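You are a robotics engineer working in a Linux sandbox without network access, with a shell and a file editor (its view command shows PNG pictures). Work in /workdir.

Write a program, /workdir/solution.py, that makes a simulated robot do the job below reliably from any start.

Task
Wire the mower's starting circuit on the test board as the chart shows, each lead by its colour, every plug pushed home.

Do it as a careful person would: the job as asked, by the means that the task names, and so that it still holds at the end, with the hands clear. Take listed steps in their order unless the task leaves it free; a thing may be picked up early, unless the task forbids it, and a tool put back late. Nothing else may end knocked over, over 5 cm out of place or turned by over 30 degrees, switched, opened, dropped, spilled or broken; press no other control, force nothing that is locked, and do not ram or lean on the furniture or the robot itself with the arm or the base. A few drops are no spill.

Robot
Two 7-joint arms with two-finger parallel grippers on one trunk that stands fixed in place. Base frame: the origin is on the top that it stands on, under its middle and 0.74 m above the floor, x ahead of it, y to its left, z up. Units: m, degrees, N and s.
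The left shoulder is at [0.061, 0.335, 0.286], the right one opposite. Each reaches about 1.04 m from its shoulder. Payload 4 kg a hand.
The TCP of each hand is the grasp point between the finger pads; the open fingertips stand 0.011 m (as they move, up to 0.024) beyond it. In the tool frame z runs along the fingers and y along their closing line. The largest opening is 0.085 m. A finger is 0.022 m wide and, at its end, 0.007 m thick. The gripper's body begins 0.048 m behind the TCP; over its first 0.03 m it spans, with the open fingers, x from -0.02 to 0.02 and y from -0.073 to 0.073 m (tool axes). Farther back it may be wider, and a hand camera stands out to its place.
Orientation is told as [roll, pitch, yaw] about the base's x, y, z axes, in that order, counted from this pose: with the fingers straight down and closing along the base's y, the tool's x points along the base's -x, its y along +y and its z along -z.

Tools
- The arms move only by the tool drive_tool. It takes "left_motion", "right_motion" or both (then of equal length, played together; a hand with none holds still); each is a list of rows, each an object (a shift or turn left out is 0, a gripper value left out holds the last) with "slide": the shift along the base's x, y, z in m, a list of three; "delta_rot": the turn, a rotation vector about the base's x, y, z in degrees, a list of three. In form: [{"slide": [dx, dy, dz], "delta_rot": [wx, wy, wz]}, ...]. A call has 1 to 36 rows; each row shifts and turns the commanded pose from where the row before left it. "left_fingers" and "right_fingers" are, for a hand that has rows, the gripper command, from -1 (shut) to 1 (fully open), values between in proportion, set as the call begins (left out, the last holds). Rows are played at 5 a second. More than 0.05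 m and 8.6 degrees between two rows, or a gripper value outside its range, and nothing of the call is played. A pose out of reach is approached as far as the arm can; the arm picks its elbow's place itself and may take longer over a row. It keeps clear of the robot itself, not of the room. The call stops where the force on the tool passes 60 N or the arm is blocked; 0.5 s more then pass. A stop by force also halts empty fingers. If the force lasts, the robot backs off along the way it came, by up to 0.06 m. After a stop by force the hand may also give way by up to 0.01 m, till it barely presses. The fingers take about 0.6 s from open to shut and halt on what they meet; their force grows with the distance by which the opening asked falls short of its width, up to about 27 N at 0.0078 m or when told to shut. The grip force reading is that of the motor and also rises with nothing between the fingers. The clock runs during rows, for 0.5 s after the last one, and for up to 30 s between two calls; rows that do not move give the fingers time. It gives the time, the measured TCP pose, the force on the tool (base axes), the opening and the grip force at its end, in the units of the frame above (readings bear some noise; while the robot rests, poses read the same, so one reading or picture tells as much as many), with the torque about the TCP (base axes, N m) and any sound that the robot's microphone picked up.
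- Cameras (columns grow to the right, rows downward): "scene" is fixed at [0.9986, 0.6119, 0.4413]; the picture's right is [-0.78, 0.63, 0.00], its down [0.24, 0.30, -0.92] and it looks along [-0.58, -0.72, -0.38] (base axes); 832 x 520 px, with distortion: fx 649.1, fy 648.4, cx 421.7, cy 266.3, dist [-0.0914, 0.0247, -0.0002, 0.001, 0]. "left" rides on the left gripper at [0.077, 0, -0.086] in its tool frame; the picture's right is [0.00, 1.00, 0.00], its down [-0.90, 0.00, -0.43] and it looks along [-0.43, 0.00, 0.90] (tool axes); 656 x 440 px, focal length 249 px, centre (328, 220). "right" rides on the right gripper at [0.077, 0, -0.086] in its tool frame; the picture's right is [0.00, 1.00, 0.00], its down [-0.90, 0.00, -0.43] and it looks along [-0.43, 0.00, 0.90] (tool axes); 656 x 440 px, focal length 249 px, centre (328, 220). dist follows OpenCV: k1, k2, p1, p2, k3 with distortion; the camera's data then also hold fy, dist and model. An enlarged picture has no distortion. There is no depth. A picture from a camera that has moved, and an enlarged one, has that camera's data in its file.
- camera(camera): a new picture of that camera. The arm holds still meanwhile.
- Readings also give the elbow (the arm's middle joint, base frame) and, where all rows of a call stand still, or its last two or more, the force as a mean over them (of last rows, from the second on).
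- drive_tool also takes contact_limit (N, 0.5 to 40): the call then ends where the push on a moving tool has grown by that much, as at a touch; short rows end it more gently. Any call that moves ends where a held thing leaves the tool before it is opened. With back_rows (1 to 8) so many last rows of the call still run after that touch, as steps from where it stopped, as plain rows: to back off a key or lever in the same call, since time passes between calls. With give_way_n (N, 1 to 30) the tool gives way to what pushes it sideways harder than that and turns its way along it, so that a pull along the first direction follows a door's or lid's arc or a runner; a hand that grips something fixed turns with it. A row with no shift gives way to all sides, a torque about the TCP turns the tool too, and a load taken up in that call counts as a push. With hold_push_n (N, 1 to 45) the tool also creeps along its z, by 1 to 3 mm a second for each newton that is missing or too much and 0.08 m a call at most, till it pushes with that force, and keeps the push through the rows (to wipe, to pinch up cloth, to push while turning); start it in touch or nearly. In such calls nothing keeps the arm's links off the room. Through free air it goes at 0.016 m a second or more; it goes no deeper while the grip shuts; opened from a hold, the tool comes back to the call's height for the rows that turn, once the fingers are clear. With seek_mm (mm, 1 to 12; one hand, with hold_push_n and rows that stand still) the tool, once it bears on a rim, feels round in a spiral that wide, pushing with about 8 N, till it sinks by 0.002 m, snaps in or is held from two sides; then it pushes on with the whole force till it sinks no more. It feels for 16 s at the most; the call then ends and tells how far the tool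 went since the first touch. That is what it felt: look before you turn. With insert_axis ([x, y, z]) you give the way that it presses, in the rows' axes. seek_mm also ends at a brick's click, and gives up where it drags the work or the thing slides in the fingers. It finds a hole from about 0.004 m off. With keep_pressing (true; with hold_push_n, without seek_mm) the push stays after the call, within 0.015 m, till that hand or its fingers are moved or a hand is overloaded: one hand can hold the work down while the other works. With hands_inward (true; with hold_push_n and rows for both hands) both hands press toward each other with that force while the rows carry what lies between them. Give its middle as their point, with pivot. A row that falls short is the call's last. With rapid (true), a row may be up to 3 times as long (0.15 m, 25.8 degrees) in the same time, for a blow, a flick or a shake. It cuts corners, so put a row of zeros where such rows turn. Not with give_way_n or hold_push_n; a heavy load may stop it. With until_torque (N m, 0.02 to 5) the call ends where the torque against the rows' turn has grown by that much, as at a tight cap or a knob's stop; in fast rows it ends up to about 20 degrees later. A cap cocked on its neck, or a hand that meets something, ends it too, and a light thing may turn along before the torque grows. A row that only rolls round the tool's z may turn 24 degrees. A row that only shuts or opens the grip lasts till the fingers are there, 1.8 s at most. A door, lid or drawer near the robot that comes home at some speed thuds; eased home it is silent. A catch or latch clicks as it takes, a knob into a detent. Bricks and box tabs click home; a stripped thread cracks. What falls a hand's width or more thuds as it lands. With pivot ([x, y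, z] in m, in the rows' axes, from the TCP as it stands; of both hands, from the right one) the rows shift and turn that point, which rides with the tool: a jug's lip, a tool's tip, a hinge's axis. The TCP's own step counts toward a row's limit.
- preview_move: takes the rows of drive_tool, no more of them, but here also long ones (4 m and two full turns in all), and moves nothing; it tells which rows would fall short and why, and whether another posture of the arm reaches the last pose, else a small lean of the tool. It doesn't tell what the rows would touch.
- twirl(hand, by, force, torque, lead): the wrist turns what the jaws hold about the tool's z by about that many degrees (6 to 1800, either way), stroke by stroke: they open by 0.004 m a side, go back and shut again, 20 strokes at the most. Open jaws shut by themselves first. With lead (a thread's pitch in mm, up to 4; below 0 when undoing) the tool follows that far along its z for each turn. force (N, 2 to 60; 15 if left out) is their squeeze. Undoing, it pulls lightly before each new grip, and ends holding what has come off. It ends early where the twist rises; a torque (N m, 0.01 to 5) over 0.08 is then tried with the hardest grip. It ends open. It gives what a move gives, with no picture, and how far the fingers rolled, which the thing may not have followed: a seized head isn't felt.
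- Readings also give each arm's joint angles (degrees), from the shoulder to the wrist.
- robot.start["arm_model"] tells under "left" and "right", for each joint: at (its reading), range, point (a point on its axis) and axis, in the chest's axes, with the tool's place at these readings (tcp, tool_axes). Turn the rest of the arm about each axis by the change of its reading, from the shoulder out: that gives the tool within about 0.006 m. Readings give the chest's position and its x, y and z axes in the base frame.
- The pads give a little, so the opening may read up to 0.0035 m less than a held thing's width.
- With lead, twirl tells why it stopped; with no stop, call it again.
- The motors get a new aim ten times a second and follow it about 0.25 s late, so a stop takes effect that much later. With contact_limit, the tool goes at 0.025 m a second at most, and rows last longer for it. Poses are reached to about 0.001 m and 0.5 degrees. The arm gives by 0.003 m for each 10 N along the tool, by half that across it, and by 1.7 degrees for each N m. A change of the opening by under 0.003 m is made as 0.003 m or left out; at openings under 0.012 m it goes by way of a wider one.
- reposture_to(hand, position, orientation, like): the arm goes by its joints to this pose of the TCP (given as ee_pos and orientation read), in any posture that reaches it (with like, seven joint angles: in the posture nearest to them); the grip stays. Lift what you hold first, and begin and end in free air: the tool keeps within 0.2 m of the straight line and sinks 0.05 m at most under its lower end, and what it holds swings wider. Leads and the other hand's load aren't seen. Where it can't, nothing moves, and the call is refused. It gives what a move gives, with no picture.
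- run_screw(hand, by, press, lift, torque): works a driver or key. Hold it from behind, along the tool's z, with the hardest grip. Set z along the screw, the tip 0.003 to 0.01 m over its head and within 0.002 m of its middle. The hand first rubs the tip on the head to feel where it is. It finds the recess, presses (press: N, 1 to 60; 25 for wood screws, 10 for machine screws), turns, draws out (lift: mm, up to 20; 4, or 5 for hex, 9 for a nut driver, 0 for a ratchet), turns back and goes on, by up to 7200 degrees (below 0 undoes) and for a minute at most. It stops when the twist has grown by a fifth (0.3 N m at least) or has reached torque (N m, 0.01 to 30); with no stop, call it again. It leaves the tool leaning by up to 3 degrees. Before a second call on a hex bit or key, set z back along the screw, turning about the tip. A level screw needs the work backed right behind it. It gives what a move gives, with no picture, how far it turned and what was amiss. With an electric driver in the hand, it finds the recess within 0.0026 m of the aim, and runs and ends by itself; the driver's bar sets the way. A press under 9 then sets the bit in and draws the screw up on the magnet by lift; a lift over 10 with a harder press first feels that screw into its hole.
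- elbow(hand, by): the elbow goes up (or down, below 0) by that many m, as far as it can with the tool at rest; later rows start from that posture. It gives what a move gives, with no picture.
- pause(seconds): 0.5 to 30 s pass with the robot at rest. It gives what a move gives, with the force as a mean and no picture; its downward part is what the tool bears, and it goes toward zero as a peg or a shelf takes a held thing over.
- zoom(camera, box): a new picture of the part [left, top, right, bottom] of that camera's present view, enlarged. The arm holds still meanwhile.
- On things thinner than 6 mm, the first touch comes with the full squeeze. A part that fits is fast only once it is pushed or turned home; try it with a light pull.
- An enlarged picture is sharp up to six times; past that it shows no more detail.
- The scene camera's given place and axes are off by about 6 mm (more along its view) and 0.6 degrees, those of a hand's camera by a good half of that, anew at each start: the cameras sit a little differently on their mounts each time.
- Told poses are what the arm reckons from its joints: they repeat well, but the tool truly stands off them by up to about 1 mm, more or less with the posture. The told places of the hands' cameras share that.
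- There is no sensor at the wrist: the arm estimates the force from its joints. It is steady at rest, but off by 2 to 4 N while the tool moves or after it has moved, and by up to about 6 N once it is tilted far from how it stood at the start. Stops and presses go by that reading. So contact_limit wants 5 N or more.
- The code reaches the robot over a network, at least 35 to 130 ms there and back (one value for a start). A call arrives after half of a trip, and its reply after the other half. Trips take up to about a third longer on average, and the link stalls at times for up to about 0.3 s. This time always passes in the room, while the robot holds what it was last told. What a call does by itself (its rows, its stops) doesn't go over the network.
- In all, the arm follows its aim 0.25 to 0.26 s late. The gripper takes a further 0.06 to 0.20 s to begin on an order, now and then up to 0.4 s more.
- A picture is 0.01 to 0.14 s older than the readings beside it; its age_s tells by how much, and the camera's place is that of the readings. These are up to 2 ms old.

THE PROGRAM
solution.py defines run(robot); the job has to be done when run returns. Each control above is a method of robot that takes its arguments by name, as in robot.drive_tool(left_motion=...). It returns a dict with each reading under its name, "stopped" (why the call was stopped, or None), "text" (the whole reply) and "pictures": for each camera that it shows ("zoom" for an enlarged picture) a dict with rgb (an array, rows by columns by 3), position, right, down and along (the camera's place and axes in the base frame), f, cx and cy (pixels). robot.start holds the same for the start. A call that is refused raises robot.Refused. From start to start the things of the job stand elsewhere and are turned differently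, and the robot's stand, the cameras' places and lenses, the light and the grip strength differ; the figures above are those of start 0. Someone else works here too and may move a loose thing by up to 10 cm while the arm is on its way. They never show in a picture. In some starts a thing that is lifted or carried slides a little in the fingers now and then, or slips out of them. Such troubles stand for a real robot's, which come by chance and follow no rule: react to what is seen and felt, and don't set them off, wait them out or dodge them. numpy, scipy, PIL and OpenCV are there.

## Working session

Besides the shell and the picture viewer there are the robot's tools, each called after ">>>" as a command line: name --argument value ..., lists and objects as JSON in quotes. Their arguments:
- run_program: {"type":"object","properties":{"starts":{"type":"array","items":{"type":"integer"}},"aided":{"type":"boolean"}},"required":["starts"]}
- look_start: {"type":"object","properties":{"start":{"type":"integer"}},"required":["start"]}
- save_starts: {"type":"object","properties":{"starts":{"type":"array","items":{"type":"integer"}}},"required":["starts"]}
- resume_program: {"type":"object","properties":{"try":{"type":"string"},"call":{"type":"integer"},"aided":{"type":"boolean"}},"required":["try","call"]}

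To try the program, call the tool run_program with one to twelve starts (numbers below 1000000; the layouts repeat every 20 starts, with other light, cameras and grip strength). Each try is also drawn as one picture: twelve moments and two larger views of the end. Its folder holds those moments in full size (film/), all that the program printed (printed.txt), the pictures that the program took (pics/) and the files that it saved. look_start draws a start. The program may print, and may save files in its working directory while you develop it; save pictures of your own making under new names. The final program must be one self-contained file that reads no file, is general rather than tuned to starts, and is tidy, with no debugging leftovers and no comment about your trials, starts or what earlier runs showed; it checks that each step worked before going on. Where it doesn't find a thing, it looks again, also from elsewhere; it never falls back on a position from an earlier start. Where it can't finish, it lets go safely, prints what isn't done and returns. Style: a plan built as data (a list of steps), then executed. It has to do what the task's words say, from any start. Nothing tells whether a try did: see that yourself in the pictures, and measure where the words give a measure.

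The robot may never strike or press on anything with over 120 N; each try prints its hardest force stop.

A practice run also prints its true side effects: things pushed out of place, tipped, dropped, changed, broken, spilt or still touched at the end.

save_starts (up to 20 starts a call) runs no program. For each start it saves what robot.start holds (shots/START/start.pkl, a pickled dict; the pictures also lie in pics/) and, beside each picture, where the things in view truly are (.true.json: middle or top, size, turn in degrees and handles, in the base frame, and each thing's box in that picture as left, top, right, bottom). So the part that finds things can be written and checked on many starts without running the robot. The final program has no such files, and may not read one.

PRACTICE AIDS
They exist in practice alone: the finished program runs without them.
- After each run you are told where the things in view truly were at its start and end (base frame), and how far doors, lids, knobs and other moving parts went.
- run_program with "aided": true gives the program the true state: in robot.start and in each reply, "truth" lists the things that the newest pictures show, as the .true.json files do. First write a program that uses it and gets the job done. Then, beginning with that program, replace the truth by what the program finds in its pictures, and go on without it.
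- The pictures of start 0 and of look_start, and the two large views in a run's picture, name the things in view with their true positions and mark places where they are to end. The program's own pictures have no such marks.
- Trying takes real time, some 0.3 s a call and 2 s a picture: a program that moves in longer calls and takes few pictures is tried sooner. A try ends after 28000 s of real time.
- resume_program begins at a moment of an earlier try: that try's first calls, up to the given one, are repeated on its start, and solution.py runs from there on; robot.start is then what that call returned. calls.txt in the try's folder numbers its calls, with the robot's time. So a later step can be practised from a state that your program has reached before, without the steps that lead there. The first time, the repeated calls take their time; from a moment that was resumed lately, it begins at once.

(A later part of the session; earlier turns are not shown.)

```bash
cd /workdir; cat src/c_arm.py src/d_rig.py
```

```text
# ---------------------------------------------------------------------------------------------
# The arms and the room they move in
# ---------------------------------------------------------------------------------------------

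SWIVELS = span(75 * DEG, 15 * DEG)  # the elbow's places round the line from shoulder to wrist
JOINT_WEIGHTS = np.array([1.0, 1.0, 0.7, 1.0, 0.5, 0.7, 0.3])
REST = np.radians([70, 15, 0, 70, 0, 95, 0])  # high up and out to the arm's own side
FINGERTIP, PAD_HALF = np.array([0.0, 0.0, 0.024]), 0.011
DOWNWARD = np.diag([1.0, -1.0, -1.0])  # the tool's axes with the fingers down and the camera toward x


def hand_balls(opening):
    """Balls that fill the hand, as rows of x, y, z and radius in the tool's frame."""
    gap = opening / 2
    paired = [(0.007, gap + 0.004, 0.019, 0.005), (-0.007, gap + 0.004, 0.019, 0.005),
              (0, gap + 0.003, 0.003, 0.012), (0, gap + 0.004, -0.012, 0.013), (0, gap + 0.016, -0.032, 0.019),
              (0, 0.049, -0.058, 0.02), (0, 0.051, -0.08, 0.02), (0, 0.02, -0.07, 0.025), (0, 0.02, -0.095, 0.027),
              (0.057, 0.03, -0.158, 0.026)]
    single = [(-0.043, 0, -0.095, 0.02), (-0.043, 0, -0.115, 0.02), (0.05, 0, -0.11, 0.02), (0.081, 0, -0.102, 0.023),
              (0.057, 0, -0.158, 0.026), (0, 0, -0.125, 0.044), (0, 0, -0.16, 0.048), (0, 0, -0.21, 0.052),
              (0, 0, -0.26, 0.052), (0, 0, -0.31, 0.056)]
    return np.concatenate([paired, np.multiply(paired, [1, -1, 1, 1]), single])


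def carried(position, rotation, points):
    """Points of the tool's frame in the base frame, for one or many poses of the tool."""
    return position[..., None, :] + points @ transposed(rotation)


def crowding(clearance, wanted):
    """The cost of having less clearance than wanted; none at all is ruled out."""
    return np.where(clearance < 0, np.inf, (np.maximum(wanted - clearance, 0) / wanted) ** 2)


def cheapest(costs, count):
    """The indices of the few least costs that are finite."""
    order = np.argsort(costs)[:count]
    return order[np.isfinite(costs[order])]


class Arm:
    """An arm's joints, from the robot's own model."""

    def __init__(self, start, hand):
        model, chest, middle = start["arm_model"][hand], np.array(start["chest axes"]), start["chest position"]
        self.at, self.limits = np.radians(model["at"]), np.radians(model["range"]).T
        self.limits[0, 3] = 12 * DEG  # an arm stretched further can't be steered
        self.pivots, self.axes = model["point"] @ chest + middle, unit(model["axis"] @ chest)
        self.tcp, self.tool = model["tcp"] @ chest + middle, (model["tool_axes"] @ chest).T
        tcp, _, pivots, axes = self.forward(np.zeros(7))
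        self.signs = np.sign(axes.sum(1))
        self.shoulder = np.r_[pivots[0, :2], pivots[1, 2]]
        self.upper, self.fore, self.wrist = np.diff(np.r_[pivots[1::2, 2], tcp[2]])
        self.offsets = np.diff(pivots[[0, 2, 4], 1])
        self.rest = REST * self.signs * [np.sign(self.shoulder[1]), 1, 1, 1, 1, 1, 1]

    def forward(self, joints):
        """The tool's position and rotation and the joints' pivots and axes at these joint angles."""
        rotation, shift, pivots, axes = np.eye(3), np.zeros(joints.shape[:-1] + (3,)), [], []
        for i in range(7):
            pivots.append(rotation @ self.pivots[i] + shift)
            axes.append(rotation @ self.axes[i] + 0 * shift)
            turn = Rotation.from_rotvec(np.reshape(joints[..., i] - self.at[i], (-1, 1)) * self.axes[i])
            rotation = rotation @ turn.as_matrix().reshape(joints.shape[:-1] + (3, 3))
            shift = pivots[-1] - rotation @ self.pivots[i]
        return rotation @ self.tcp + shift, rotation @ self.tool, np.stack(pivots, -2), np.stack(axes, -2)

    def postures(self, position, rotation):
        """For each tool pose, the joint angles, elbow and wrist for every swivel and both flips of the wrist."""
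        aim = way = (position - self.wrist * rotation[..., 2] - self.shoulder)[..., None, :]
        for _ in range(3):
            reach = np.linalg.norm(way, axis=-1, keepdims=True)
            along = way / reach
            above = unit(UP - along * along[..., 2:])
            outward = np.cos(SWIVELS)[:, None] * above + np.sin(SWIVELS)[:, None] * np.cross(along, above)
            cosine = np.clip((self.upper ** 2 + reach ** 2 - self.fore ** 2) / (2 * self.upper * reach), -1, 1)
            upper = cosine * along + np.sqrt(1 - cosine ** 2) * outward
            side = np.where((upper * aim)[..., :2].sum(-1) < 0, -1, 1)
            angles = [bearing(upper * side[..., None]), side * np.arccos(np.clip(upper[..., 2], -1, 1))]
            first = spin(2, angles[0]) @ spin(1, angles[1])
            fore = turned(transposed(first), unit(way - self.upper * upper))
            angles += [bearing(fore), np.arccos(fore[..., 2])]
            second = first @ spin(2, angles[2]) @ spin(1, angles[3])
            way = aim - self.offsets[0] * first[..., 1] - self.offsets[1] * second[..., 1]
        rest = transposed(second) @ (rotation * [-1, -1, 1])[..., None, :, :]
        angles += [bearing(rest[..., 2]), np.arccos(np.clip(rest[..., 2, 2], -1, 1)),
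                   np.arctan2(rest[..., 2, 1], -rest[..., 2, 0])]
        joints = np.stack(angles, -1)
        flipped = wrap(joints * [1, 1, 1, 1, 1, -1, 1] + [0, 0, 0, 0, np.pi, 0, np.pi])
        joints = np.concatenate([joints, flipped], -2) * self.signs
        return joints, self.shoulder + self.upper * upper, self.shoulder + aim

    def strain(self, joints):
        """The cost of joint angles near their limits."""
        margin = np.minimum(joints - self.limits[0], self.limits[1] - joints)
        return crowding(margin - 3 * DEG, 15 * DEG).sum(-1)

    def capsules(self, joints):
        """The arm above its shoulder as capsules: one end, the other, radius."""
        tcp, _, pivots, _ = self.forward(joints)
        return [(pivots[1], pivots[3], 0.06), (pivots[3], pivots[5], 0.06), (pivots[5], tcp, 0.1)]


class Room:
    """What the arms have to keep clear of."""

    def __init__(self, arms):
        self.board = self.chart = None
        self.plugged = set()  # the sockets that hold a plug
        self.posts = [(arm.shoulder * [1, 1, 0], arm.shoulder, 0.05) for arm in arms.values()]
        self.posts += [(np.zeros(3), np.array([-0.2, 0, 1.0]), 0.035), (np.zeros(3), np.array([0.04, 0, 0.08]), 0.05)]
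        self.arms = {hand: arm.capsules(arm.rest) for hand, arm in arms.items()}

    def socket(self, name):
        return placed(self.board, SOCKETS[name])

    def tall_things(self, points, hand, own_base=True):
        """The distance from the robot's other parts, from the chart and from the unseen room behind the robot."""
        posts = [post for name, post in zip(HANDS + (None, None), self.posts) if own_base or name != hand]
        posts += self.arms[other(hand)]
        distance = np.min([segment_distance(points, a, b) - radius for a, b, radius in posts], 0)
        distance = np.minimum(distance, box_distance(points, (-9, -9, -9), (-0.07, 9, 0.27)))
        if self.chart is not None:
            local = relative(self.chart, points)
            top = CHART_HEIGHT * np.sin(CHART_SLOPE)
            body = box_distance(local, (-CHART_DEPTH, -CHART_HALF_WIDTH, -9), (0, CHART_HALF_WIDTH, top))
            face = local[..., 0] * np.sin(CHART_SLOPE) + local[..., 2] * np.cos(CHART_SLOPE)
            distance = np.minimum(distance, np.maximum(body, face) - 0.005)
        return distance

    def in_sight(self, view, hand, points):
        """Which of the points the picture shows with neither the board, the chart nor the robot before them."""
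        seen = view.shows(points)
        shown = points[seen]
        sights = shown + np.array([0, 0.04, 0.1, 0.2, 0.35, 0.5, 0.65])[:, None, None] * (view.eye - shown)
        seen[seen] = ~hidden_by_board(self.board, view.eye, shown) & (self.tall_things(sights, hand) > 0).all(0)
        return seen

    def low_things(self, points):
        """The distance from the board and the plugs in it, with the rise of their cords."""
        distance = np.full(points.shape[:-1], 0.05)
        if self.board is not None:
            local = relative(self.board, points)
            near = (np.abs(local) < [0.2, 0.3, 0.26]).all(-1)
            local = local[near]
            distances = [box_distance(local, low, high) for low, high, _ in BOARD_BOXES]
            for name in self.plugged:
                foot = np.array(SOCKETS[name])
                distances.append(segment_distance(local, foot, foot + UP * 0.055) - 0.007)
            distance[near] = np.minimum(np.min(distances, 0), 0.05)
        return distance

    def hand_cost(self, hand, position, rotation, balls, wanted=0.015):
        """The cost of the hand's nearness to things, at each of the tool's poses."""
        centres, radii = carried(position, rotation, balls[:, :3]), balls[:, 3]
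        low = np.minimum(self.low_things(centres), np.where(radii > 0.015, centres[..., 2], 1)) - radii
        low = np.where(low + radii < 0.05, low, 1)
        tall = self.tall_things(centres, hand) - radii
        return crowding(low.min(-1), wanted) + crowding(tall.min(-1), 0.04)

    def link_cost(self, hand, shoulder, elbow, wrist):
        """The cost of the upper arm's and the forearm's nearness to things."""
        points = [shoulder + t * (elbow - shoulder) for t in (0.6, 1.0)]
        points += [elbow + t * (wrist - elbow) for t in (0.25, 0.5, 0.75)]
        points = np.stack(points, -2)
        clearance = np.minimum(self.tall_things(points, hand, own_base=False), points[..., 2] - 0.15)
        return crowding(clearance.min(-1) - 0.055, 0.05)


def other(hand):
    return HANDS[1 - HANDS.index(hand)]


# ---------------------------------------------------------------------------------------------
# Moving and looking
# ---------------------------------------------------------------------------------------------

class Rig:
    """The robot, with what it last told and what is known of its cameras and its room."""

    def __init__(self, robot):
        self.robot, self.told = robot, dict(robot.start)
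        self.arms = {hand: Arm(robot.start, hand) for hand in HANDS}
        self.room = Room(self.arms)
        self.mounts = {hand: np.zeros(6) for hand in HANDS}
        self.random = np.random.default_rng(0)
        self.sounds = Counter()  # what the microphone has picked up: plugs snap home and pop out
        self.lenses = {}  # each hand's camera, placed in the tool's frame
        for hand in HANDS:
            picture, (position, rotation) = robot.start["pictures"][hand], self.pose(hand)
            self.lenses[hand] = {**picture, "position": (picture["position"] - position) @ rotation,
                                 **{name: picture[name] @ rotation for name in ("right", "down", "along")}}

    def call(self, name, **arguments):
        try:
            reply = getattr(self.robot, name)(**arguments)
        except self.robot.Refused as refusal:
            raise Trouble(f"{name} was refused: {refusal}") from refusal
        self.told.update(reply)
        self.sounds.update(sound for sound in ("snap", "pop") if sound in str(reply.get("heard")))
        return reply

    def pose(self, hand):
        turn = Rotation.from_euler("xyz", self.told[f"{hand}_orientation"], degrees=True)
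        return np.array(self.told[f"{hand}_ee_pos"]), turn.as_matrix() * [-1, 1, -1]

    def joints(self, hand):
        return np.radians(self.told[f"{hand}_joint angles"])

    def opening(self, hand):
        return self.told[f"{hand}_opening"]

    def force(self, hand):
        return np.array(self.told[f"{hand}_ft_force"])

    # ---- straight moves ----

    def drive(self, hand, poses, step=0.02, opening=None, **options):
        """Moves the tool straight through these poses, by at most step a row."""
        (position, rotation), rows = self.pose(hand), []
        for goal, aim in poses:
            shift, turn = goal - position, Rotation.from_matrix(aim @ rotation.T).as_rotvec(degrees=True)
            count = int(max(np.linalg.norm(shift) / step, np.linalg.norm(turn) / 7)) + 1
            rows += [{"slide": (shift / count).tolist(), "delta_rot": (turn / count).tolist()}] * count
            position, rotation = goal, aim
        if opening is not None:
            options[f"{hand}_fingers"] = opening / 0.0425 - 1
        for first in range(0, len(rows), 36):
            reply = self.call("drive_tool", **{f"{hand}_motion": rows[first:first + 36]}, **options)
            if reply["stopped"]:
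                break
        return reply

    def settle(self, hand, pose):
        """Brings the tool to this pose from above, and makes good what it then misses by."""
        position, rotation = pose
        self.drive(hand, [(position + 0.002 * UP, rotation), pose], step=0.004)
        for _ in range(2):
            if np.linalg.norm(self.pose(hand)[0] - position) > 0.0006:
                self.drive(hand, [pose])
        note("   settle mm", 1000 * (self.pose(hand)[0] - position))

    def shift(self, hand, by, **options):
        position, rotation = self.pose(hand)
        return self.drive(hand, [(position + by, rotation)], **options)

    def nudge(self, hand, by):
        """Shifts the tool's aim, which may lie inside what it presses on, and waits for the force to settle.
        Tells whether the arm was stopped, which puts its aim back where the tool is."""
        count = min(int(np.linalg.norm(by) / 0.0015) + 1, 33)
        rows = [{"slide": (by / count).tolist()}] * count + [{}] * 3
        return bool(self.call("drive_tool", **{f"{hand}_motion": rows})["stopped"])

    def set_fingers(self, hand, opening):
        return self.call("drive_tool", **{f"{hand}_motion": [{}] * 3, f"{hand}_fingers": opening / 0.0425 - 1})

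    def shake_off(self, hand):
        """Turns the fingers down and opens them wide, so that a lead that has caught on them slides off."""
        position, rotation = self.pose(hand)
        down = Rotation.align_vectors(-UP, rotation[:, 2])[0].as_matrix() @ rotation
        for height in (0.0, 0.03, 0.06, 0.1):
            place = position + (rotation - down) @ FINGERTIP + height * UP
            if place[2] > 0.08 and self.room.hand_cost(hand, place, down, hand_balls(WIDE)) < 0.5:
                self.drive(hand, [(position + height * UP, rotation)], contact_limit=12)
                self.drive(hand, [(place, down)], contact_limit=12)
                self.set_fingers(hand, WIDE)
                break
        self.shift(hand, 0.06 * UP, contact_limit=12)
        self.set_fingers(hand, OPEN)

    # ---- moves by the joints ----

    def hop(self, hand, joints):
        """A short move by the joints."""
        position, rotation, _, _ = self.arms[hand].forward(joints)
        orientation = Rotation.from_matrix(rotation * [-1, 1, -1]).as_euler("xyz", degrees=True)
        reply = self.call("reposture_to", hand=hand, position=position.tolist(), orientation=orientation.tolist(),
                          like=np.degrees(joints).tolist())
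        if reply["stopped"]:
            raise Snagged(f"the {hand} arm was held up on its way")
        if np.linalg.norm(self.pose(hand)[0] - position) > 0.01:
            raise Trouble(f"the {hand} arm didn't get there")

    def travel(self, hand, goal):
        """Takes the empty hand to these joint angles by a way that keeps high and clear of things."""
        arm, start, room = self.arms[hand], self.joints(hand), copy.copy(self.room)
        if np.abs(goal - start).max() < DEG:
            return
        room.arms = {name: self.arms[name].capsules(self.joints(name)) for name in HANDS}
        balls, times = hand_balls(self.opening(hand)), np.linspace(0, 1, 51)
        straight, bulge = start + times[:, None] * (goal - start), np.interp(times, [0, 0.12, 0.88, 1], [0, 1, 1, 0])

        def costs(detours):
            ways = straight + bulge[:, None] * detours[:, None]
            position, rotation, pivots, _ = arm.forward(ways)
            lowest = (carried(position, rotation, balls[:, :3])[..., 2] - balls[:, 3]).min(-1)
            cost = room.hand_cost(hand, position, rotation, balls, 0.03) + 0.2 * arm.strain(ways)
            cost += room.link_cost(hand, arm.shoulder, pivots[..., 3, :], pivots[..., 5, :])
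            cost += (np.maximum(0.2 - lowest, 0) / 0.12) ** 2
            cost = np.where(np.cumprod(np.isinf(cost), 1), 3, np.minimum(cost, 1e4))  # a tight start may be left
            return cost.mean(1) + 0.3 * np.linalg.norm(detours, axis=1) + 0.1 * detours.any(1)

        detours = self.random.normal(size=(90, 7)) * self.random.uniform(0, 0.6, (90, 1))
        detours[:5] = np.outer([0, 0.1, 0.2, 0.35, 0.5], [0, -1, 0, 0, 0, 0.5, 0])
        for spread in (0.15, 0.06, 0):
            cost = costs(detours)
            best = detours[np.argsort(cost)[:4]]
            detours = np.r_[best, np.repeat(best, 10, 0) + self.random.normal(size=(40, 7)) * spread]
        if cost.min() > 100:
            raise Trouble(f"no clear way for the {hand} arm")
        way = straight + bulge[:, None] * best[0]
        corners = way[[0, 6, 44, 50]] if best[0].any() else way[[0, 50]]
        stops = [start]
        for a, b in zip(corners, corners[1:]):
            count = int(np.max(np.abs(b - a) * [1, 1, 1, 1, 0.8, 0.8, 0.4]) / (40 * DEG)) + 1
            stops += list(np.linspace(a, b, count + 1)[1:])
        for last, joints in zip(stops, stops[1:]):
            try:
                self.hop(hand, joints)
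            except Snagged:
                self.hop(hand, last)
                self.shake_off(hand)
                raise

    def park(self, hand):
        if np.abs(self.joints(hand) - self.arms[hand].rest).max() > 10 * DEG:
            self.travel(hand, self.arms[hand].rest)

    def go(self, hand, goal):
        """Brings this hand to the joint angles, with the other one out of its way."""
        self.park(other(hand))
        self.travel(hand, goal)

    def rate(self, hand, position, rotation, cost, start=None, effort=0.0):
        """For ways of the tool (poses along the second axis) with costs so far: their costs with the
        arm's share, and the joint angles along each. effort weighs the move from start to the first pose."""
        arm, chosen = self.arms[hand], np.isfinite(cost)
        cost, result = cost.copy(), np.zeros(position.shape[:2] + (7,))
        if not chosen.any():
            return cost, result
        joints, elbow, wrist = arm.postures(position[chosen], rotation[chosen])
        toll = arm.strain(joints) + np.tile(self.room.link_cost(hand, arm.shoulder, elbow, wrist) + 0.3 * SWIVELS ** 2, 2)
        toll /= np.sqrt(position.shape[1])
        total, links = toll[:, 0], []
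        if start is not None:
            total = total + effort * np.linalg.norm((joints[:, 0] - start) * JOINT_WEIGHTS, axis=-1)
        for k in range(1, position.shape[1]):
            change = joints[:, k, :, None] - joints[:, k - 1, None]
            steps = total[:, None] + 0.5 * ((change * JOINT_WEIGHTS) ** 2).sum(-1)
            steps[np.abs(change).max(-1) > 70 * DEG] = np.inf
            links.append(steps.argmin(-1))
            total = steps.min(-1) + toll[:, k]
        rows, picks = np.arange(len(total)), [total.argmin(1)]
        for link in links[::-1]:
            picks.insert(0, link[rows, picks[0]])
        cost[chosen] += total.min(1)
        result[chosen] = joints[rows[:, None], np.arange(len(picks)), np.array(picks).T]
        return cost, result

    # ---- pictures ----

    def lens_shows(self, hand, points):
        """Which of the points the hand's camera would show now."""
        (position, rotation), lens = self.pose(hand), View(self.lenses[hand], self.mounts[hand])
        lens.cover_with(hand_balls(self.opening(hand)))
        return lens.shows((points - position) @ rotation)

    def picture(self, hand, points=None, margin=0.0):
        """A picture from the hand's camera; with points, one enlarged on them and a margin in metres."""
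        if points is None:
            picture = self.call("camera", camera=hand)["pictures"][hand]
        else:
            position, rotation = self.pose(hand)
            lens, local = View(self.lenses[hand], self.mounts[hand]), (np.atleast_2d(points) - position) @ rotation
            pixels = np.clip(lens.project(local), 0, lens.size)
            margin = margin * lens.focal[0] / np.linalg.norm(local.mean(0) - lens.eye)
            size = lens.size * np.clip(((np.ptp(pixels, axis=0) + 2 * margin) / lens.size).max(), 1 / 6, 1)
            corner = np.clip((pixels.min(0) + pixels.max(0) - size) / 2, 0, lens.size - size)
            picture = self.call("zoom", camera=hand, box=np.r_[corner, corner + size].tolist())["pictures"]["zoom"]
        (position, rotation), lens = self.pose(hand), self.lenses[hand]  # the camera is placed as the tool is told
        picture = {**picture, "position": position + rotation @ lens["position"],
                   **{name: rotation @ lens[name] for name in ("right", "down", "along")}}
        view, balls = View(picture, self.mounts[hand]), hand_balls(self.opening(hand))
        balls[:, :3] = carried(position, rotation, balls[:, :3])
        links = self.room.posts + [link for name in HANDS for link in self.arms[name].capsules(self.joints(name))[:2]]
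        view.cover_with(np.concatenate([balls] + [np.linspace([*a, r], [*b, r], 16) for a, b, r in links]))
        return view

    def look_at(self, points, distance, hands=HANDS, toward=UP, unlike=()):
        """Puts a hand's camera where it sees the points from about that far and from that side, turned
        well away from the rotations in unlike. Tells which hand."""
        slants = np.r_[[[0, 0]], grid(np.radians([15, 30, 45]), np.arange(8) * 45 * DEG)]
        slant, side, roll = np.c_[np.repeat(slants, 12, 0), np.tile(np.arange(12) * 30 * DEG, len(slants))].T
        facing = spin(2, bearing(toward)) @ spin(1, np.arccos(toward[2])) @ spin(2, side) @ spin(1, slant)
        rotation = facing @ spin(2, roll - side) @ spin(1, -10 * DEG) @ DOWNWARD  # the fingers hide the picture's foot
        eyes = points.mean(0) + distance * facing[..., 2]
        base = 2.5 * slant ** 2
        if self.room.board is not None:
            base += 4 * np.array([hidden_by_board(self.room.board, eye, points).mean() for eye in eyes])
        for earlier in unlike:
            base += 3 * np.maximum(1.5 - Rotation.from_matrix(rotation @ earlier.T).magnitude(), 0)
        sights, options = points + np.linspace(0.15, 0.9, 8)[:, None, None, None] * (eyes[:, None] - points), []
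        for hand in hands:
            lens, balls = View(self.lenses[hand], self.mounts[hand]), hand_balls(self.opening(hand))
            position = eyes - turned(rotation, lens.eye)
            pixels = lens.project((points - position[:, None]) @ rotation)
            cost = base + 4 * np.mean(~lens.inside(pixels, 8) | (pixels[..., 1] > 0.54 * lens.size[1]), 1)
            hidden = (self.room.tall_things(sights, hand) < 0.012).any(0)
            cost += 5 * hidden.mean(1)
            cost += self.room.hand_cost(hand, position, rotation, balls, 0.04)
            cost += (np.maximum(0.2 - position[:, 2], 0) / 0.05) ** 2
            cost, joints = self.rate(hand, position[:, None], rotation[:, None], cost, self.joints(hand), 0.25)
            for i in cheapest(cost, 60):
                own = [segment_distance(sights[:, i], a, b) < r + 0.012 for a, b, r in self.arms[hand].capsules(joints[i, 0])[:2]]
                options.append((cost[i] + 5 * np.mean(np.any(own, (0, 1)) & ~hidden[i]), hand, joints[i, 0]))
        if not options:
            raise Trouble("no arm can look there")
        _, hand, joints = min(options, key=lambda option: option[0])
        self.go(hand, joints)
        return hand
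```

```bash
cd /workdir; cat src/e_plan.py; cat exp.py
```

```text
# ---------------------------------------------------------------------------------------------
# Planning how to handle a plug. A state is eight numbers: the held plug's middle, its yaw, its
# pitch (pin down) and the grip: the hand's lean over the cord; its roll, which is 0 with the camera
# toward the pin and pi with the camera toward the cord; and how far it is set back from the pin.
# A way is a row of states.
# ---------------------------------------------------------------------------------------------

UPRIGHT_GRIPS = np.r_[grid([41, 48], [0], [0]), grid([15, 23, 30, 37], [180], [0]),  # these reach a socket
                      [(15, 180, 7), (23, 180, 4.5), (30, 180, 3.5)]] * [DEG, DEG, 0.001]
LYING_GRIPS = np.r_[UPRIGHT_GRIPS, DEG * grid([-25, 0, 25], [0], [0]), DEG * grid([-40, -20, 0], [180], [0])]
PRESSING_GRIPS = DEG * np.r_[grid([20, 30, 45, 60], [180], [0]), grid([45, 60], [0], [0])]
PROUD = 0.007  # how high a plug stands in its socket before it is pushed home
HOVER = 0.012  # the pin's height over a socket while the camera lines it up
GRIPPED = 3  # a move's first states lead up to the plug; at this one it is gripped, at the next one lifted
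Move = namedtuple("Move", "cost hand states joints")
NO_MOVE = Move(np.inf, None, None, None)


def plug_frames(states):
    return spin(2, states[..., 3]) @ spin(1, states[..., 4])


def tool_poses(states):
    """The tool's positions and rotations. The pads' lowest corners reach just past the plug's axis."""
    frame, lean = plug_frames(states), states[..., 5]
    rotation = frame @ spin(1, -lean) @ DOWNWARD @ spin(2, states[..., 6])
    ahead = np.sign(lean) * (0.009 - PAD_HALF * np.cos(lean)) - states[..., 7]
    height = PAD_HALF * np.abs(np.sin(lean)) + 0.001 - PLUG_RADIUS
    tip = states[..., :3] + ahead[..., None] * frame[..., 0] + height[..., None] * frame[..., 2]
    return tip - rotation @ FINGERTIP, rotation


def state_of(plug):
    return np.r_[plug.middle, bearing(plug.axis), -np.arcsin(plug.axis[2]), 0, 0, 0]


def upright(hole):
    return np.r_[hole + UP * PLUG_FACE, 0, np.pi / 2, 0, 0, 0]


def stands_up(state):
    return state[4] > 60 * DEG


def moved(states, by):
    return states + np.concatenate([by, np.zeros(np.shape(by)[:-1] + (5,))], -1)


def raised(states, height):
    return moved(states, height * UP)


def tail(states):
    """Where the cord can begin to bend."""
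    return states[..., :3] - 0.05 * plug_frames(states)[..., 0]


def carry(starts, ends, hanging):
    """Ways from each start to each end, turning either way where the turn is wide. They pass at several heights;
    with hanging, so high that the lead hangs free and then comes to lie behind the plug.
    Gives the ways and, for each, which start and end it joins."""
    rises = [0.0] if hanging else [0.01, 0.05, 0.1]
    pairs = grid(np.arange(len(starts)), np.arange(len(ends)), np.arange(len(rises)), [0, 1])
    first, last = starts[pairs[:, 0]], ends[pairs[:, 1]].copy()
    turn = wrap(last[:, 3] - first[:, 3])
    turn -= 2 * np.pi * np.sign(turn) * pairs[:, 3]
    last[:, 3] = first[:, 3] + turn
    t = np.linspace(0, 1, 10 if hanging else 8)
    ways = first[:, None] + t[:, None] * (last - first)[:, None]
    if hanging:
        share = np.array([0, 0, 0, 0.1, 0.5, 0.9, 1, 1, 1, 1])
        behind = np.array([0, 0, 0, 0, 0.07, 0.14, 0.14, 0.1, 0.04, 0])[:, None] * heading(last[:, None, 3])[..., :2]
        ways[:, 1:-1, 2] = [0.2, 0.32, 0.44, 0.48, 0.44, 0.32, 0.22, 0.12]
    else:
        share, behind = np.clip(1.3 * t - 0.15, 0, 1), 0
        level = np.maximum(first[:, 2], last[:, 2]) + np.take(rises, pairs[:, 2])
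        ways[:, 1:-1, 2] = level[:, None]
        ways[:, 1, 2] = np.minimum(level, first[:, 2] + 0.09)
    ways[..., :2] = first[:, None, :2] + share[:, None] * (last - first)[:, None, :2] - behind
    kept = (pairs[:, 3] == 0) | ((np.abs(turn) > np.pi) & (np.abs(turn) < 240 * DEG))
    return ways[kept], pairs[kept, 0], pairs[kept, 1]


def best_move(moves):
    return min([NO_MOVE, *moves], key=lambda move: move.cost)


class Planner:
    """Plans the moves of one plug of a lead, given the state of its other plug, if that is known.
    whim is how much chance has a say, so that a move that failed isn't simply made again."""

    def __init__(self, rig, table, colour, length, partner, whim):
        self.rig, self.room, self.table, self.colour = rig, rig.room, table, colour
        self.length, self.partner, self.whim = length, partner, whim
        self.anchored = partner is not None and stands_up(partner)

    def chance(self, count):
        return self.rig.random.uniform(0, self.whim, count)

    def shortfall(self, states):
        """By how much the cord is too short to reach to these states without pulling."""
        if self.partner is None:
            return np.full(states.shape[:-1], -1.0)
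        return np.linalg.norm(tail(states) - tail(self.partner), axis=-1) + 0.11 - self.length

    def trailing(self, state):
        """Where a plug that lies in this state may be expected once its partner is in its socket."""
        away = (state - self.partner)[:3] * [1, 1, 0]
        reach = np.sqrt((self.length - 0.085) ** 2 - (self.partner[2] + 0.04) ** 2) - 0.03
        middle = self.partner[:2] + unit(away)[:2] * min(np.linalg.norm(away), reach)
        return np.r_[middle, PLUG_RADIUS, bearing(2 * unit(away) + heading(state[3])), 0, 0, 0, 0]

    def rate(self, hand, ways, cost=0.0, start=None):
        """The ways' costs with the hand's, the arm's and the cord's share, and the joint angles along them."""
        shortfall = self.shortfall(ways).max(1)
        cost = cost + (2 * crowding(0.02 - shortfall, 0.05) if self.anchored else 8 * np.maximum(shortfall, 0))
        position, rotation = tool_poses(ways)
        feasible = np.isfinite(cost)
        nearness = self.room.hand_cost(hand, position[feasible], rotation[feasible], hand_balls(OPEN))
        cost[feasible] += nearness.max(1) + nearness.mean(1)
        return self.rig.rate(hand, position, rotation, cost, start, 0.03)

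    def approach(self, states):
        """Ways up to a plug: to one that stands, along the fingers; to one that lies, by two places that give
        the camera a clear sight of it, then over it and down."""
        if stands_up(states[0]):
            back = np.array([0.06, 0.055, 0.03, 0])[:, None] * tool_poses(states)[1][:, None, :, 2]
            return moved(states[:, None], np.outer([0.06, 0.01, 0, 0], UP) - back)
        aside = heading(states[:, 3] + np.pi / 2)
        aside *= 0.035 * np.sign((aside[:, :2] * (states[:, :2] - self.room.board[:2])).sum(1))[:, None]
        over = moved(states, 0.065 * UP - 0.0175 * (1 + np.cos(states[:, 6:7])) * heading(states[:, 3]))
        return np.stack([moved(over, aside), over, raised(states, 0.04), states], 1)

    def carry_cost(self, ways):
        """The cost of twisting the cord and of passing close over the board."""
        inner = ways[:, 1:-1]
        ends = inner[..., None, :3] + np.outer([0, PLUG_TIP], [1, 0, 0]) @ transposed(plug_frames(inner))
        clearance = self.room.low_things(ends).min((1, 2)) - PLUG_RADIUS
        return 0.15 * (ways[:, -1, 3] - ways[:, 0, 3]) ** 2 + 2 * crowding(clearance - 0.005, 0.03)

    def grips(self, hand, state, grips, count, seating=False):
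        """The best few states of the hand at the plug in this state, their own costs and their whole costs.
        With seating, the hand brings the plug there; else it comes to take it."""
        turns = np.arange(24) * 15 * DEG if stands_up(state) else span(14 * DEG, 7 * DEG)
        turn = np.tile(turns, len(grips))
        states = np.c_[state[:5] + np.outer(turn, np.eye(5)[3]), np.repeat(grips, len(turns), 0)]
        costs = self.chance(len(states)) + 0.6 * (states[:, 7] > 0)
        if not stands_up(state):
            costs += 8 * turn ** 2 + 0.3 * np.abs(states[:, 5])
        elif self.partner is not None:  # the cord should leave away from the hand
            costs += 0.8 * np.maximum(np.cos(turn - bearing(self.partner[:3] - state[:3])) + 0.2, 0) ** 2
        ways = np.stack([raised(states, 0.05), states], 1) if seating else self.approach(states)
        totals = self.rate(hand, ways, costs)[0]
        best = cheapest(totals, count)
        return states[best], costs[best], totals[best]

    def seats(self, hand, socket, grip, count):
        return self.grips(hand, raised(upright(self.room.socket(socket)), PROUD), [grip], count, seating=True)

    def best_way(self, hand, starts, ends, drop, cost=0.0, hanging=False):
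        """The best move that takes the plug at one of the starts and brings it down by drop to one of the ends."""
        (starts, start_costs), (ends, end_costs) = starts[:2], ends[:2]
        if not len(starts) or not len(ends):
            return NO_MOVE
        ways, first, last = carry(raised(starts, 0.04), raised(ends, drop), hanging)
        costs = cost + start_costs[first] + end_costs[last] + self.carry_cost(ways)
        ways = np.concatenate([self.approach(starts[first]), ways, raised(ways[:, -1:], -drop)], 1)
        costs, joints = self.rate(hand, ways, costs, self.rig.joints(hand))
        return Move(costs.min(), hand, ways[costs.argmin()], joints[costs.argmin()])

    def to_socket(self, state, socket):
        """The best move of the plug from this state straight into the socket."""
        moves, drop = [], PLUG_TIP - PLUG_FACE - PROUD + HOVER + 0.015
        for hand in HANDS:
            for grip in UPRIGHT_GRIPS:
                starts = self.grips(hand, state, [grip], 2)
                if len(starts[0]):
                    cost = 3 * (grip[0] - 30 * DEG) ** 2  # a level hand pushes poorly
                    moves.append(self.best_way(hand, starts, self.seats(hand, socket, grip, 10), drop, cost))
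        return best_move(moves)

    def to_standing(self, socket):
        """The best move of an empty hand up to the plug in this socket, for pushing it."""
        moves = []
        for hand in HANDS:
            states, costs, _ = self.grips(hand, raised(upright(self.room.socket(socket)), 2 * PROUD), PRESSING_GRIPS, 20)
            if len(states):
                ways, reach = self.approach(states), np.linalg.norm(states[0, :3] - self.rig.arms[hand].shoulder)
                costs += 2 * (states[:, 5] - 55 * DEG) ** 2 + 10 * max(reach - 0.7, 0)  # a stretched arm pushes weakly
                costs, joints = self.rate(hand, ways, costs, self.rig.joints(hand))
                moves.append(Move(costs.min(), hand, ways[costs.argmin()], joints[costs.argmin()]))
        return best_move(moves)

    def ease(self, state, socket):
        """A quick guess at the cost of the best move from this state straight into the socket."""
        costs = [np.inf]
        for hand in HANDS:
            for grip in UPRIGHT_GRIPS:
                start, end = self.grips(hand, state, [grip], 1)[2], self.seats(hand, socket, grip, 1)[2]
                costs += list(start + end) if len(start) and len(end) else []
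        return min(costs)

    def onward(self, spots, socket):
        """For each spot, the cost of going on from there into the socket, also if the plug turns a little."""
        costs = np.full(len(spots), np.inf)
        for hand in HANDS:
            for grip in UPRIGHT_GRIPS:
                seat = self.seats(hand, socket, grip, 1)[2]
                if len(seat):
                    gripped = np.c_[spots[:, :5], np.tile(grip, (len(spots), 1))][:, None]
                    gripped = gripped + np.outer([-12 * DEG, 0, 12 * DEG], np.eye(8)[3])
                    costs = np.minimum(costs, self.rate(hand, gripped)[0] + seat)
        return costs

    def bare_spots(self, yaws):
        """States of the plug on bare table, with these yaws."""
        places = placed(self.room.board, grid(span(0.2, 0.02), span(0.6, 0.02), [PLUG_RADIUS]))
        places = places[self.table.free_round(places, self.colour) > 0.02]
        return np.c_[np.repeat(places, len(yaws), 0), np.tile(grid(yaws, [0], [0], [0], [0]), (len(places), 1))]

    def room_along(self, spots, distances):
        """How far the table is bare round the plug's line, at these distances ahead of it."""
        points = spots[:, None, :3] + np.array(distances)[:, None] * heading(spots[:, 3:4])
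        return self.table.free_round(points, self.colour).min(1)

    def to_spot(self, state, socket):
        """The best move of the plug to a spot, with its cord at ease, from where it can go into the socket."""
        spots = self.bare_spots(span(45 * DEG, 15 * DEG))
        costs = 2 * spots[:, 3] ** 2 + 2 * np.linalg.norm(spots[:, :3] - state[:3], axis=1)
        spots[:, 3] += bearing(spots[:, :3] - (state if self.partner is None else self.partner)[:3])
        costs += 2 * crowding(self.room_along(spots, [-0.04, -0.015, 0.015]) - 0.012, 0.035)
        shortfall = self.shortfall(spots)
        costs += 10 * np.abs(shortfall + 0.02)
        if self.anchored:
            costs += crowding(0.005 - shortfall, 0.01)
        else:  # a loose lead swings round with its plug, and mustn't swing off the table
            costs += 15 * crowding(self.table.inland(spots[:, :3]) - 0.04, 0.08)
        best = cheapest(costs, 1000)
        return self.lay(state, spots[best], costs[best] + self.onward(spots[best], socket))

    def lay_out(self, state, sockets):
        """The best move that lifts the whole lead by this plug and lays it out on bare table."""
        spots = self.bare_spots(np.arange(24) * 15 * DEG)
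        costs = 6 * crowding(self.room_along(spots, np.linspace(-0.24, 0.03, 10)) - 0.01, 0.07)
        best = cheapest(costs, 1500)
        spots, costs, onward = spots[best], costs[best], 8
        far_ends = spots[:, :3] - 0.18 * heading(spots[:, 3])
        for socket in sockets:
            distance = np.linalg.norm(far_ends - self.room.socket(socket), axis=1)
            onward = np.minimum(onward, 0.5 * self.onward(spots, socket) + 20 * np.maximum(distance - 0.22, 0))
        return self.lay(state, spots, costs + onward, hanging=True)

    def lay(self, state, spots, costs, hanging=False):
        """The best move of the plug from this state to one of the spots, which have these costs."""
        best, left, moves = [], costs + self.chance(len(costs)), []
        while len(best) < 40 and np.isfinite(left).any():  # the cheapest spots that differ from one another
            best.append(left.argmin())
            change = spots - spots[best[-1]]
            left[(np.linalg.norm(change[:, :2], axis=1) < 0.03) & (np.abs(wrap(change[:, 3])) < 25 * DEG)] = np.inf
        for hand in HANDS if best else ():
            starts = self.grips(hand, state, UPRIGHT_GRIPS if stands_up(state) else LYING_GRIPS, 8)
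            for start, cost in zip(*starts[:2]):
                ends = np.c_[spots[best, :5], np.tile(start[5:], (len(best), 1))]
                few = cheapest(self.rate(hand, ends[:, None], costs[best])[0], 8)
                moves.append(self.best_way(hand, (start[None], cost[None]), (ends[few], costs[best][few]), 0.04, 0, hanging))
        return best_move(moves)


def show(tag):
    rig.picture("left")
    out=[]
    for t in DEV["truth"]:
        if t["name"]=="red lead": out.append((t["centre"],t["corners"][2:],t["top_z"]))
        if t["name"]=="red plug": out.append(t["yaw"])
    print(tag,DEV["calls"],out)
def look(tag):
    rig.call("camera",camera="scene")
    out=[]
    for t in DEV["truth"]:
        if t["name"]=="red lead": out.append((t["centre"],t["corners"][2:],t["top_z"]))
        if t["name"]=="red plug": out.append((t["yaw"],t["centre"][2]))
    print(tag,DEV["calls"],out)
def spin_plug(socket,turn,colour="red"):
    room.plugged.discard(socket)
    pl=job.planner(colour,None); moves=[]
    for hand in HANDS:
        states=np.c_[np.tile(upright(room.socket(socket))[:5],(24*len(PRESSING_GRIPS),1)),np.repeat(PRESSING_GRIPS,24,0)]
        states[:,3]=np.tile(np.arange(24)*15*DEG,len(PRESSING_GRIPS))
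        ways=np.concatenate([pl.approach(states),states[:,None]+np.linspace(0,turn,5)[1:,None]*np.eye(8)[3]],1)
        ways=np.concatenate([ways,pl.approach(ways[:,-1])[:,2::-1]],1)
        costs,joints=pl.rate(hand,ways,np.zeros(len(ways)),rig.joints(hand))
        moves.append(Move(costs.min(),hand,ways[costs.argmin()],joints[costs.argmin()]))
    move=best_move(moves); print(move.hand,round(move.cost,1),dev_state(move.states[3]))
    with job.grasp(move,colour) as g:
        g.reach(); rig.set_fingers(g.hand,0.0); print("op",rig.opening(g.hand))
        for s in move.states[4:8]:
            r=rig.drive(g.hand,[tool_poses(s)]); look(f"  F{rig.force(g.hand)}")
        room.plugged.add(socket)
look("start")
for k in range(3):
    spin_plug("battery +",-75*DEG); look("after")
job.park(); look("end")
```

```bash
cd /workdir; cat src/z_dev.py; cat w/sum.sh w/mv.sh; cat w/dev.py
```

```text
# ======== development hooks ========
import pickle, os, time as _time, traceback
np.set_printoptions(precision=4, suppress=True, linewidth=250, legacy="1.25")
DEV_LIMIT = 6
DEV = {"calls": 0, "log": [], "time": 0.0, "tag": "", "truth": {}, "found": []}


def _fmt(x):
    if isinstance(x, (float, np.floating)):
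        return f"{x:.4g}"
    return str(x)


def note(*a):
    with open("notes.txt", "a") as f:
        f.write(f"[{DEV['calls']} t{DEV['time']:.0f}] " + " ".join(_fmt(x) for x in a) + "\n")


_call = Rig.call


def _logged(self, name, **arguments):
    DEV["calls"] += 1
    try:
        reply = _call(self, name, **arguments)
    except Trouble as e:
        note("REFUSED", name, str(e)[:300])
        raise
    DEV["time"] = reply.get("time", DEV["time"])
    hand = arguments.get("hand") or arguments.get("camera") or ("left" if "left_motion" in arguments else "right")
    if reply.get("pictures"):
        DEV["truth"] = reply.get("truth") or []
        import inspect
        tag = "/".join(f.function for f in inspect.stack()[1:4] if f.function not in ("picture", "<listcomp>"))
        pic = list(reply["pictures"].values())[0]
        entry = dict(call=DEV["calls"], tag=tag, hand=hand, picture=pic, truth=reply.get("truth"), board=self.room.board,
                     mount=self.mounts.get(hand), pose=self.pose(hand) if hand != "scene" else None,
                     opening=self.opening(hand) if hand != "scene" else None, extra=DEV["tag"])
        if hand != "scene":
            p, R = self.pose(hand); lens = self.lenses[hand]
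            pic = {**pic, "position": p + R @ lens["position"], **{n: R @ lens[n] for n in ("right", "down", "along")}}
        entry["picture"] = {**pic, "rgb": cv2.imencode(".png", np.asarray(pic["rgb"]))[1]}
        with open("log.pkl", "ab") as f:
            pickle.dump(entry, f)
    else:
        with open("moves.txt", "a") as f:
            like = np.round(np.array(arguments["like"]) - reply[hand + "_joint angles"]) if "like" in arguments else ""
            extra = {k: v for k, v in reply.items() if not k.startswith(("left_", "right_", "chest")) and k not in ("text", "pictures", "truth", "time", "stopped")}
            f.write(f"{DEV['calls']} t{DEV['time']} {name[:5]} {hand} {reply.get(hand+'_ee_pos')} {reply.get(hand+'_orientation')} F{reply.get(hand+'_ft_force')} op {reply.get(hand+'_opening')} {reply.get(hand+'_finger_force')} q{reply.get(hand+'_joint angles')} {like} {reply['stopped'] or ''} {extra or ''}\n")
    return reply


Rig.call = _logged


def checkpoint(job, name):
    robot, job.rig.robot = job.rig.robot, None
    stations, job.stations = job.stations, []
    with open(f"state_{DEV['calls']}.pkl", "wb") as f:
        pickle.dump((name, _plain(job)), f)
    job.rig.robot, job.stations = robot, stations


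def _plain(job):
    rig = dict(job.rig.__dict__)
    rig["told"] = {k: v for k, v in rig["told"].items() if k != "pictures"}
    rig["arms"] = {h: a.__dict__ for h, a in rig["arms"].items()}
    rig["room"] = rig["room"].__dict__
    d = {**{k: v for k, v in job.__dict__.items() if k not in ("rig", "room")}, "rig": rig}
    d["table"] = job.table and {**job.table.__dict__, "points": None}
    d["sightings"] = {c: [tuple(p) for p in v] for c, v in job.sightings.items()}
    return d


def revive(path, robot=None):
    name, d = pickle.load(open(path, "rb"))
    def make(cls, fields):
        o = cls.__new__(cls); o.__dict__.update(fields); return o
    rig = make(Rig, d["rig"])
    rig.arms = {h: make(Arm, a) for h, a in rig.arms.items()}
    rig.room, rig.robot = make(Room, rig.room), robot
    if not isinstance(rig.__dict__.get("sounds"), Counter): rig.sounds = Counter()
    d.setdefault("layouts", Counter())
    if "outcomes" not in d:
        d["outcomes"] = {n: "unsure" if n in d.get("doubted", ()) else "home" if n in rig.room.plugged else "gone" for n in SOCKETS}
    d.setdefault("inspected", False); d.setdefault("blocked", set())
    if d.get("table"):
        table = Table(d["table"]["board"]); table.__dict__.update({k: v for k, v in d["table"].items() if v is not None}); d["table"] = table
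    d["sightings"] = {c: [Plug(*p) for p in v] for c, v in (d.get("sightings") or {}).items()} if isinstance(d.get("sightings"), dict) else {}
    return name, make(Job, {**d, "rig": rig, "room": rig.room})


def run(robot):
    first = 0
    if robot.start["time"] < 1:
        job = Job(robot)
    else:
        path = open("/workdir/resume.txt").read().strip()
        first, job = revive(path, robot)
        DEV["base"] = sum(job.failures.values())
        DEV["calls"] = int(path.split("_")[-1][:-4])
        if os.path.exists("/workdir/exp.py"):
            try:
                exec(open("/workdir/exp.py").read(), {**globals(), "job": job, "rig": job.rig, "room": job.room})
            except Exception:
                print(traceback.format_exc()[-1200:])
            return
    for i, (what, step, arguments, vital) in enumerate(PLAN + ENDING):
        if i < first:
            continue
        DEV["step"] = i
        checkpoint(job, i)
        t, c = _time.time(), DEV["calls"]
        if i < 11 or i >= len(PLAN): note("==", what)
        try:
            step(job, *arguments)
        except Trouble as e:
            print("TROUBLE in", what, e); note("TROUBLE", e)
        except DevAbort:
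            print("aborted in", what)
            break
        except Exception:
            print(traceback.format_exc()[-900:]); note(traceback.format_exc())
            break
        if DEV["calls"] > c: note("took", round(_time.time() - t), "s real")
    print("plugged", len(job.room.plugged), "doubted", {k: v for k, v in job.outcomes.items() if v in ("proud", "unsure")}, "failures", list(job.failures.values()))


class DevAbort(BaseException):
    pass


def dev_failure(job):
    if sum(job.failures.values()) > DEV.get("base", 0) + DEV_LIMIT:
        raise DevAbort()


def dev_checkpoint(job):
    checkpoint(job, DEV["step"])


def true_plugs(truth, colour):
    out = []
    for t in truth or []:
        if t["name"] == colour + " plug":
            tilt = t.get("tilt", 0) * DEG
            out.append((np.array(t["centre"]), heading(np.array((t["yaw"] - 90) * DEG)) * np.sin(tilt) + UP * np.cos(tilt), t))
    return out


def dev_compare(grasp, what, plug):
    T = true_plugs(DEV["truth"], grasp.colour)
    centre = plug.middle + 0.004 * plug.axis
    extra = ""
    if T:
        c, u, t = min(T, key=lambda t: np.linalg.norm(t[0] - centre))
        y = grasp.rig.pose(grasp.hand)[1][:, 1]
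        frame = np.c_[plug.axis, y, np.cross(plug.axis, y)]
        extra = f"err(along,y,w) {np.round((centre - c) @ frame * 1000, 1)} tilt {np.degrees(np.arccos(abs(plug.axis[2]))):.1f} true tilt {t.get('tilt')} yaw {t['yaw']} z {c[2]}"
    note("  ", what, round(float(plug.score), 2), extra)


def dev_found(job, colour, plug, spotted, fitted):
    T = true_plugs(DEV["truth"], colour)
    err = min([np.linalg.norm(t[0] - fitted.middle - 0.004 * fitted.axis) for t in T], default=1)
    note("   found", colour, "TRUE" if err < 0.01 else "FALSE", round(float(plug.score), 2), round(float(spotted.score), 2), round(float(fitted.score), 2),
         np.round(relative(job.room.board, fitted.middle), 3).tolist(), round(float(bearing(fitted.axis)) / DEG), round(1000 * err, 1))


def dev_height(job, name, colour):
    home = job.room.socket(name) + UP * 0.011
    T = [t[0] - home for t in true_plugs(DEV["truth"], colour)]
    return np.round(1000 * min(T, key=np.linalg.norm)) if T else None


def dev_seated(job, grasp, socket):
    if socket and DEV["truth"]:
        job.rig.picture(grasp.hand)
        note("SEATED", socket, dev_height(job, socket, grasp.colour))


def dev_inspect(job, view, name, colour, home, plug):
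    note("inspect", name, round(float(plug.score), 2), np.round(1000 * (plug.middle - home.middle), 1), "socket", round(float(find_socket(view, job.room.socket(name))[1]), 2),
         "true", dev_height(job, name, colour))


def dev_state(s):
    return np.r_[np.round(s[:3], 3), np.round(s[3:7] / DEG), s[7]].tolist()


_gauge = Grasp.gauge


def _forced(self, hole):
    outcome = _gauge(self, hole)
    if os.path.exists("/workdir/force.txt") and not DEV.get("forced", {}).get(tuple(np.round(hole, 2))):
        DEV.setdefault("forced", {})[tuple(np.round(hole, 2))] = True
        return "proud"
    return outcome


Grasp.gauge = _forced


def dev_average(grasp, view, expected, plug):
    if plug.score < 0.99 and DEV["truth"]:
        views = [view] + [grasp.picture(expected, 0.01) for _ in range(2)]
        mean = copy.copy(view); mean.rgb = np.mean([v.rgb for v in views], 0)
        dev_compare(grasp, f"mean(noise {np.std(views[1].rgb - views[2].rgb):.1f})", fit_held(mean, grasp.colour, expected, grasp.rig.pose(grasp.hand)[1][:, 1]))


def dev_scan(grasp, hole):
    if os.path.exists("/workdir/scan.txt"):
        widths = []
        for h in (2, 1, 0, -1, -2, -3, -4):
            widths.append(round(1000 * grasp.pinch(hole + UP * (SHOULDER + h / 1000)), 1))
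            if widths[-1] > 10.5: break
        R = grasp.rig.pose(grasp.hand)[1]
        note("SCAN", grasp.hand, round(float(np.degrees(np.arcsin(-R[2, 2])))), round(float(np.sign(R[2, 0]))), widths)
#!/bin/bash
# compact story of a run
grep -E "== wire|\] move|TROUBLE|SEATED|peck|in\?|pressed|pinch|SHAKE|REFUSED" $1/notes.txt | sed -E 's/^\[([0-9]+) t[0-9]+\] +/\1 /' | python3 -c "
import sys,re
for l in sys.stdin:
    c,r=l.strip().split(' ',1)
    if r.startswith('=='): print('\n'+r,end='')
    elif r.startswith('move'):
        a,b=[eval(x) for x in re.findall(r'\[[^]]*\]',r)]; print(f'\n {c} {r.split()[1][0]} {r.split()[2]} ({a[5]:.0f},{a[6]:.0f},{a[7]*1000:.0f})'+(f' lay {b[:2]} {b[3]:.0f}' if b[4]<60 else f' dir {b[3]:.0f}'),end='')
    elif r.startswith('peck'): print(' p%.1f'%float(r.split()[-1]),end='')
    elif r.startswith('in?'): s=r.split(); print(f' in({s[1][0]},{float(s[2]):.1f},{float(s[-1]):.0f})',end='')
    elif r.startswith('pressed'): s=r.split(); print(f' P{s[1]}{s[2][0]}',end='')
    elif r.startswith('pinch'): print(f' n{float(r.split()[1])*1000:.1f}',end='')
    else: print(f' | {c} '+r.replace('TROUBLE','!').replace('SEATED ','').replace('.','')[:70],end='')
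print()"
#!/bin/bash
awk -v a=$2 -v b=$3 '$1>=a && $1<=b' $1/moves.txt | sed -E 's/q\[[^]]*\]//; s/\{?"(left|right) joints allow[^]]*\]//; s/ t[0-9.]+ / /; s/stopped( in row [0-9]+)? \([a-z]+ hand\)://; s/; the commanded pose[^{,]*//; s/, as far along.*call//' | cut -c1-${4:-170}
import sys,glob,pickle,time,os; sys.path.insert(0,'/workdir/w')
exec(''.join(open(f).read() for f in sorted(glob.glob('/workdir/src/*.py'))))
def note(*a): print(*[_fmt(x) for x in a])
from show import sheet
def load(d,tag=None):
    out=[]
    with open(d+'/log.pkl','rb') as f:
        while True:
            try: e=pickle.load(f)
            except EOFError: break
            if tag and tag not in e['tag']: continue
            e['picture']['rgb']=cv2.imdecode(e['picture']['rgb'],1); out.append(e)
    return out
def viewof(e,mount=None):
    v=View(e['picture'],(e['mount'] if e['mount'] is not None else np.zeros(6)) if mount is None else mount)
    if e['pose'] is not None:
        b=hand_balls(e['opening']); b[:,:3]=carried(*e['pose'],b[:,:3]); v.cover_with(b)
    return v
def lab(e,im=None):
    im=e['picture']['rgb'].copy() if im is None else im
    cv2.putText(im,f"{e['call']} {e['hand'][0]} {e['tag'][:34]}",(5,20),0,.7,(0,255,0),2); return im
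def draw(im,v,m,u,col=(0,255,0),r=20):
    for p in PlugImage(v,'red',Plug(0,m,u)).edges(m[None],u[None])[0][0]: cv2.circle(im,(int((p[0]-.5)*16),int((p[1]-.5)*16)),r,col,-1,cv2.LINE_AA,4)
if __name__=='__main__':
    # dev.py run cols scale [tag | call numbers]
    L=load(sys.argv[1]); a=sys.argv[4:]
    if a and a[0].isdigit(): L=[e for e in L if str(e['call']) in a]
    elif a: L=[e for e in L if any(x in e['tag'] for x in a)]
    sheet([lab(e) for e in L],int(sys.argv[2]),'/workdir/w/a.png',float(sys.argv[3]))
```

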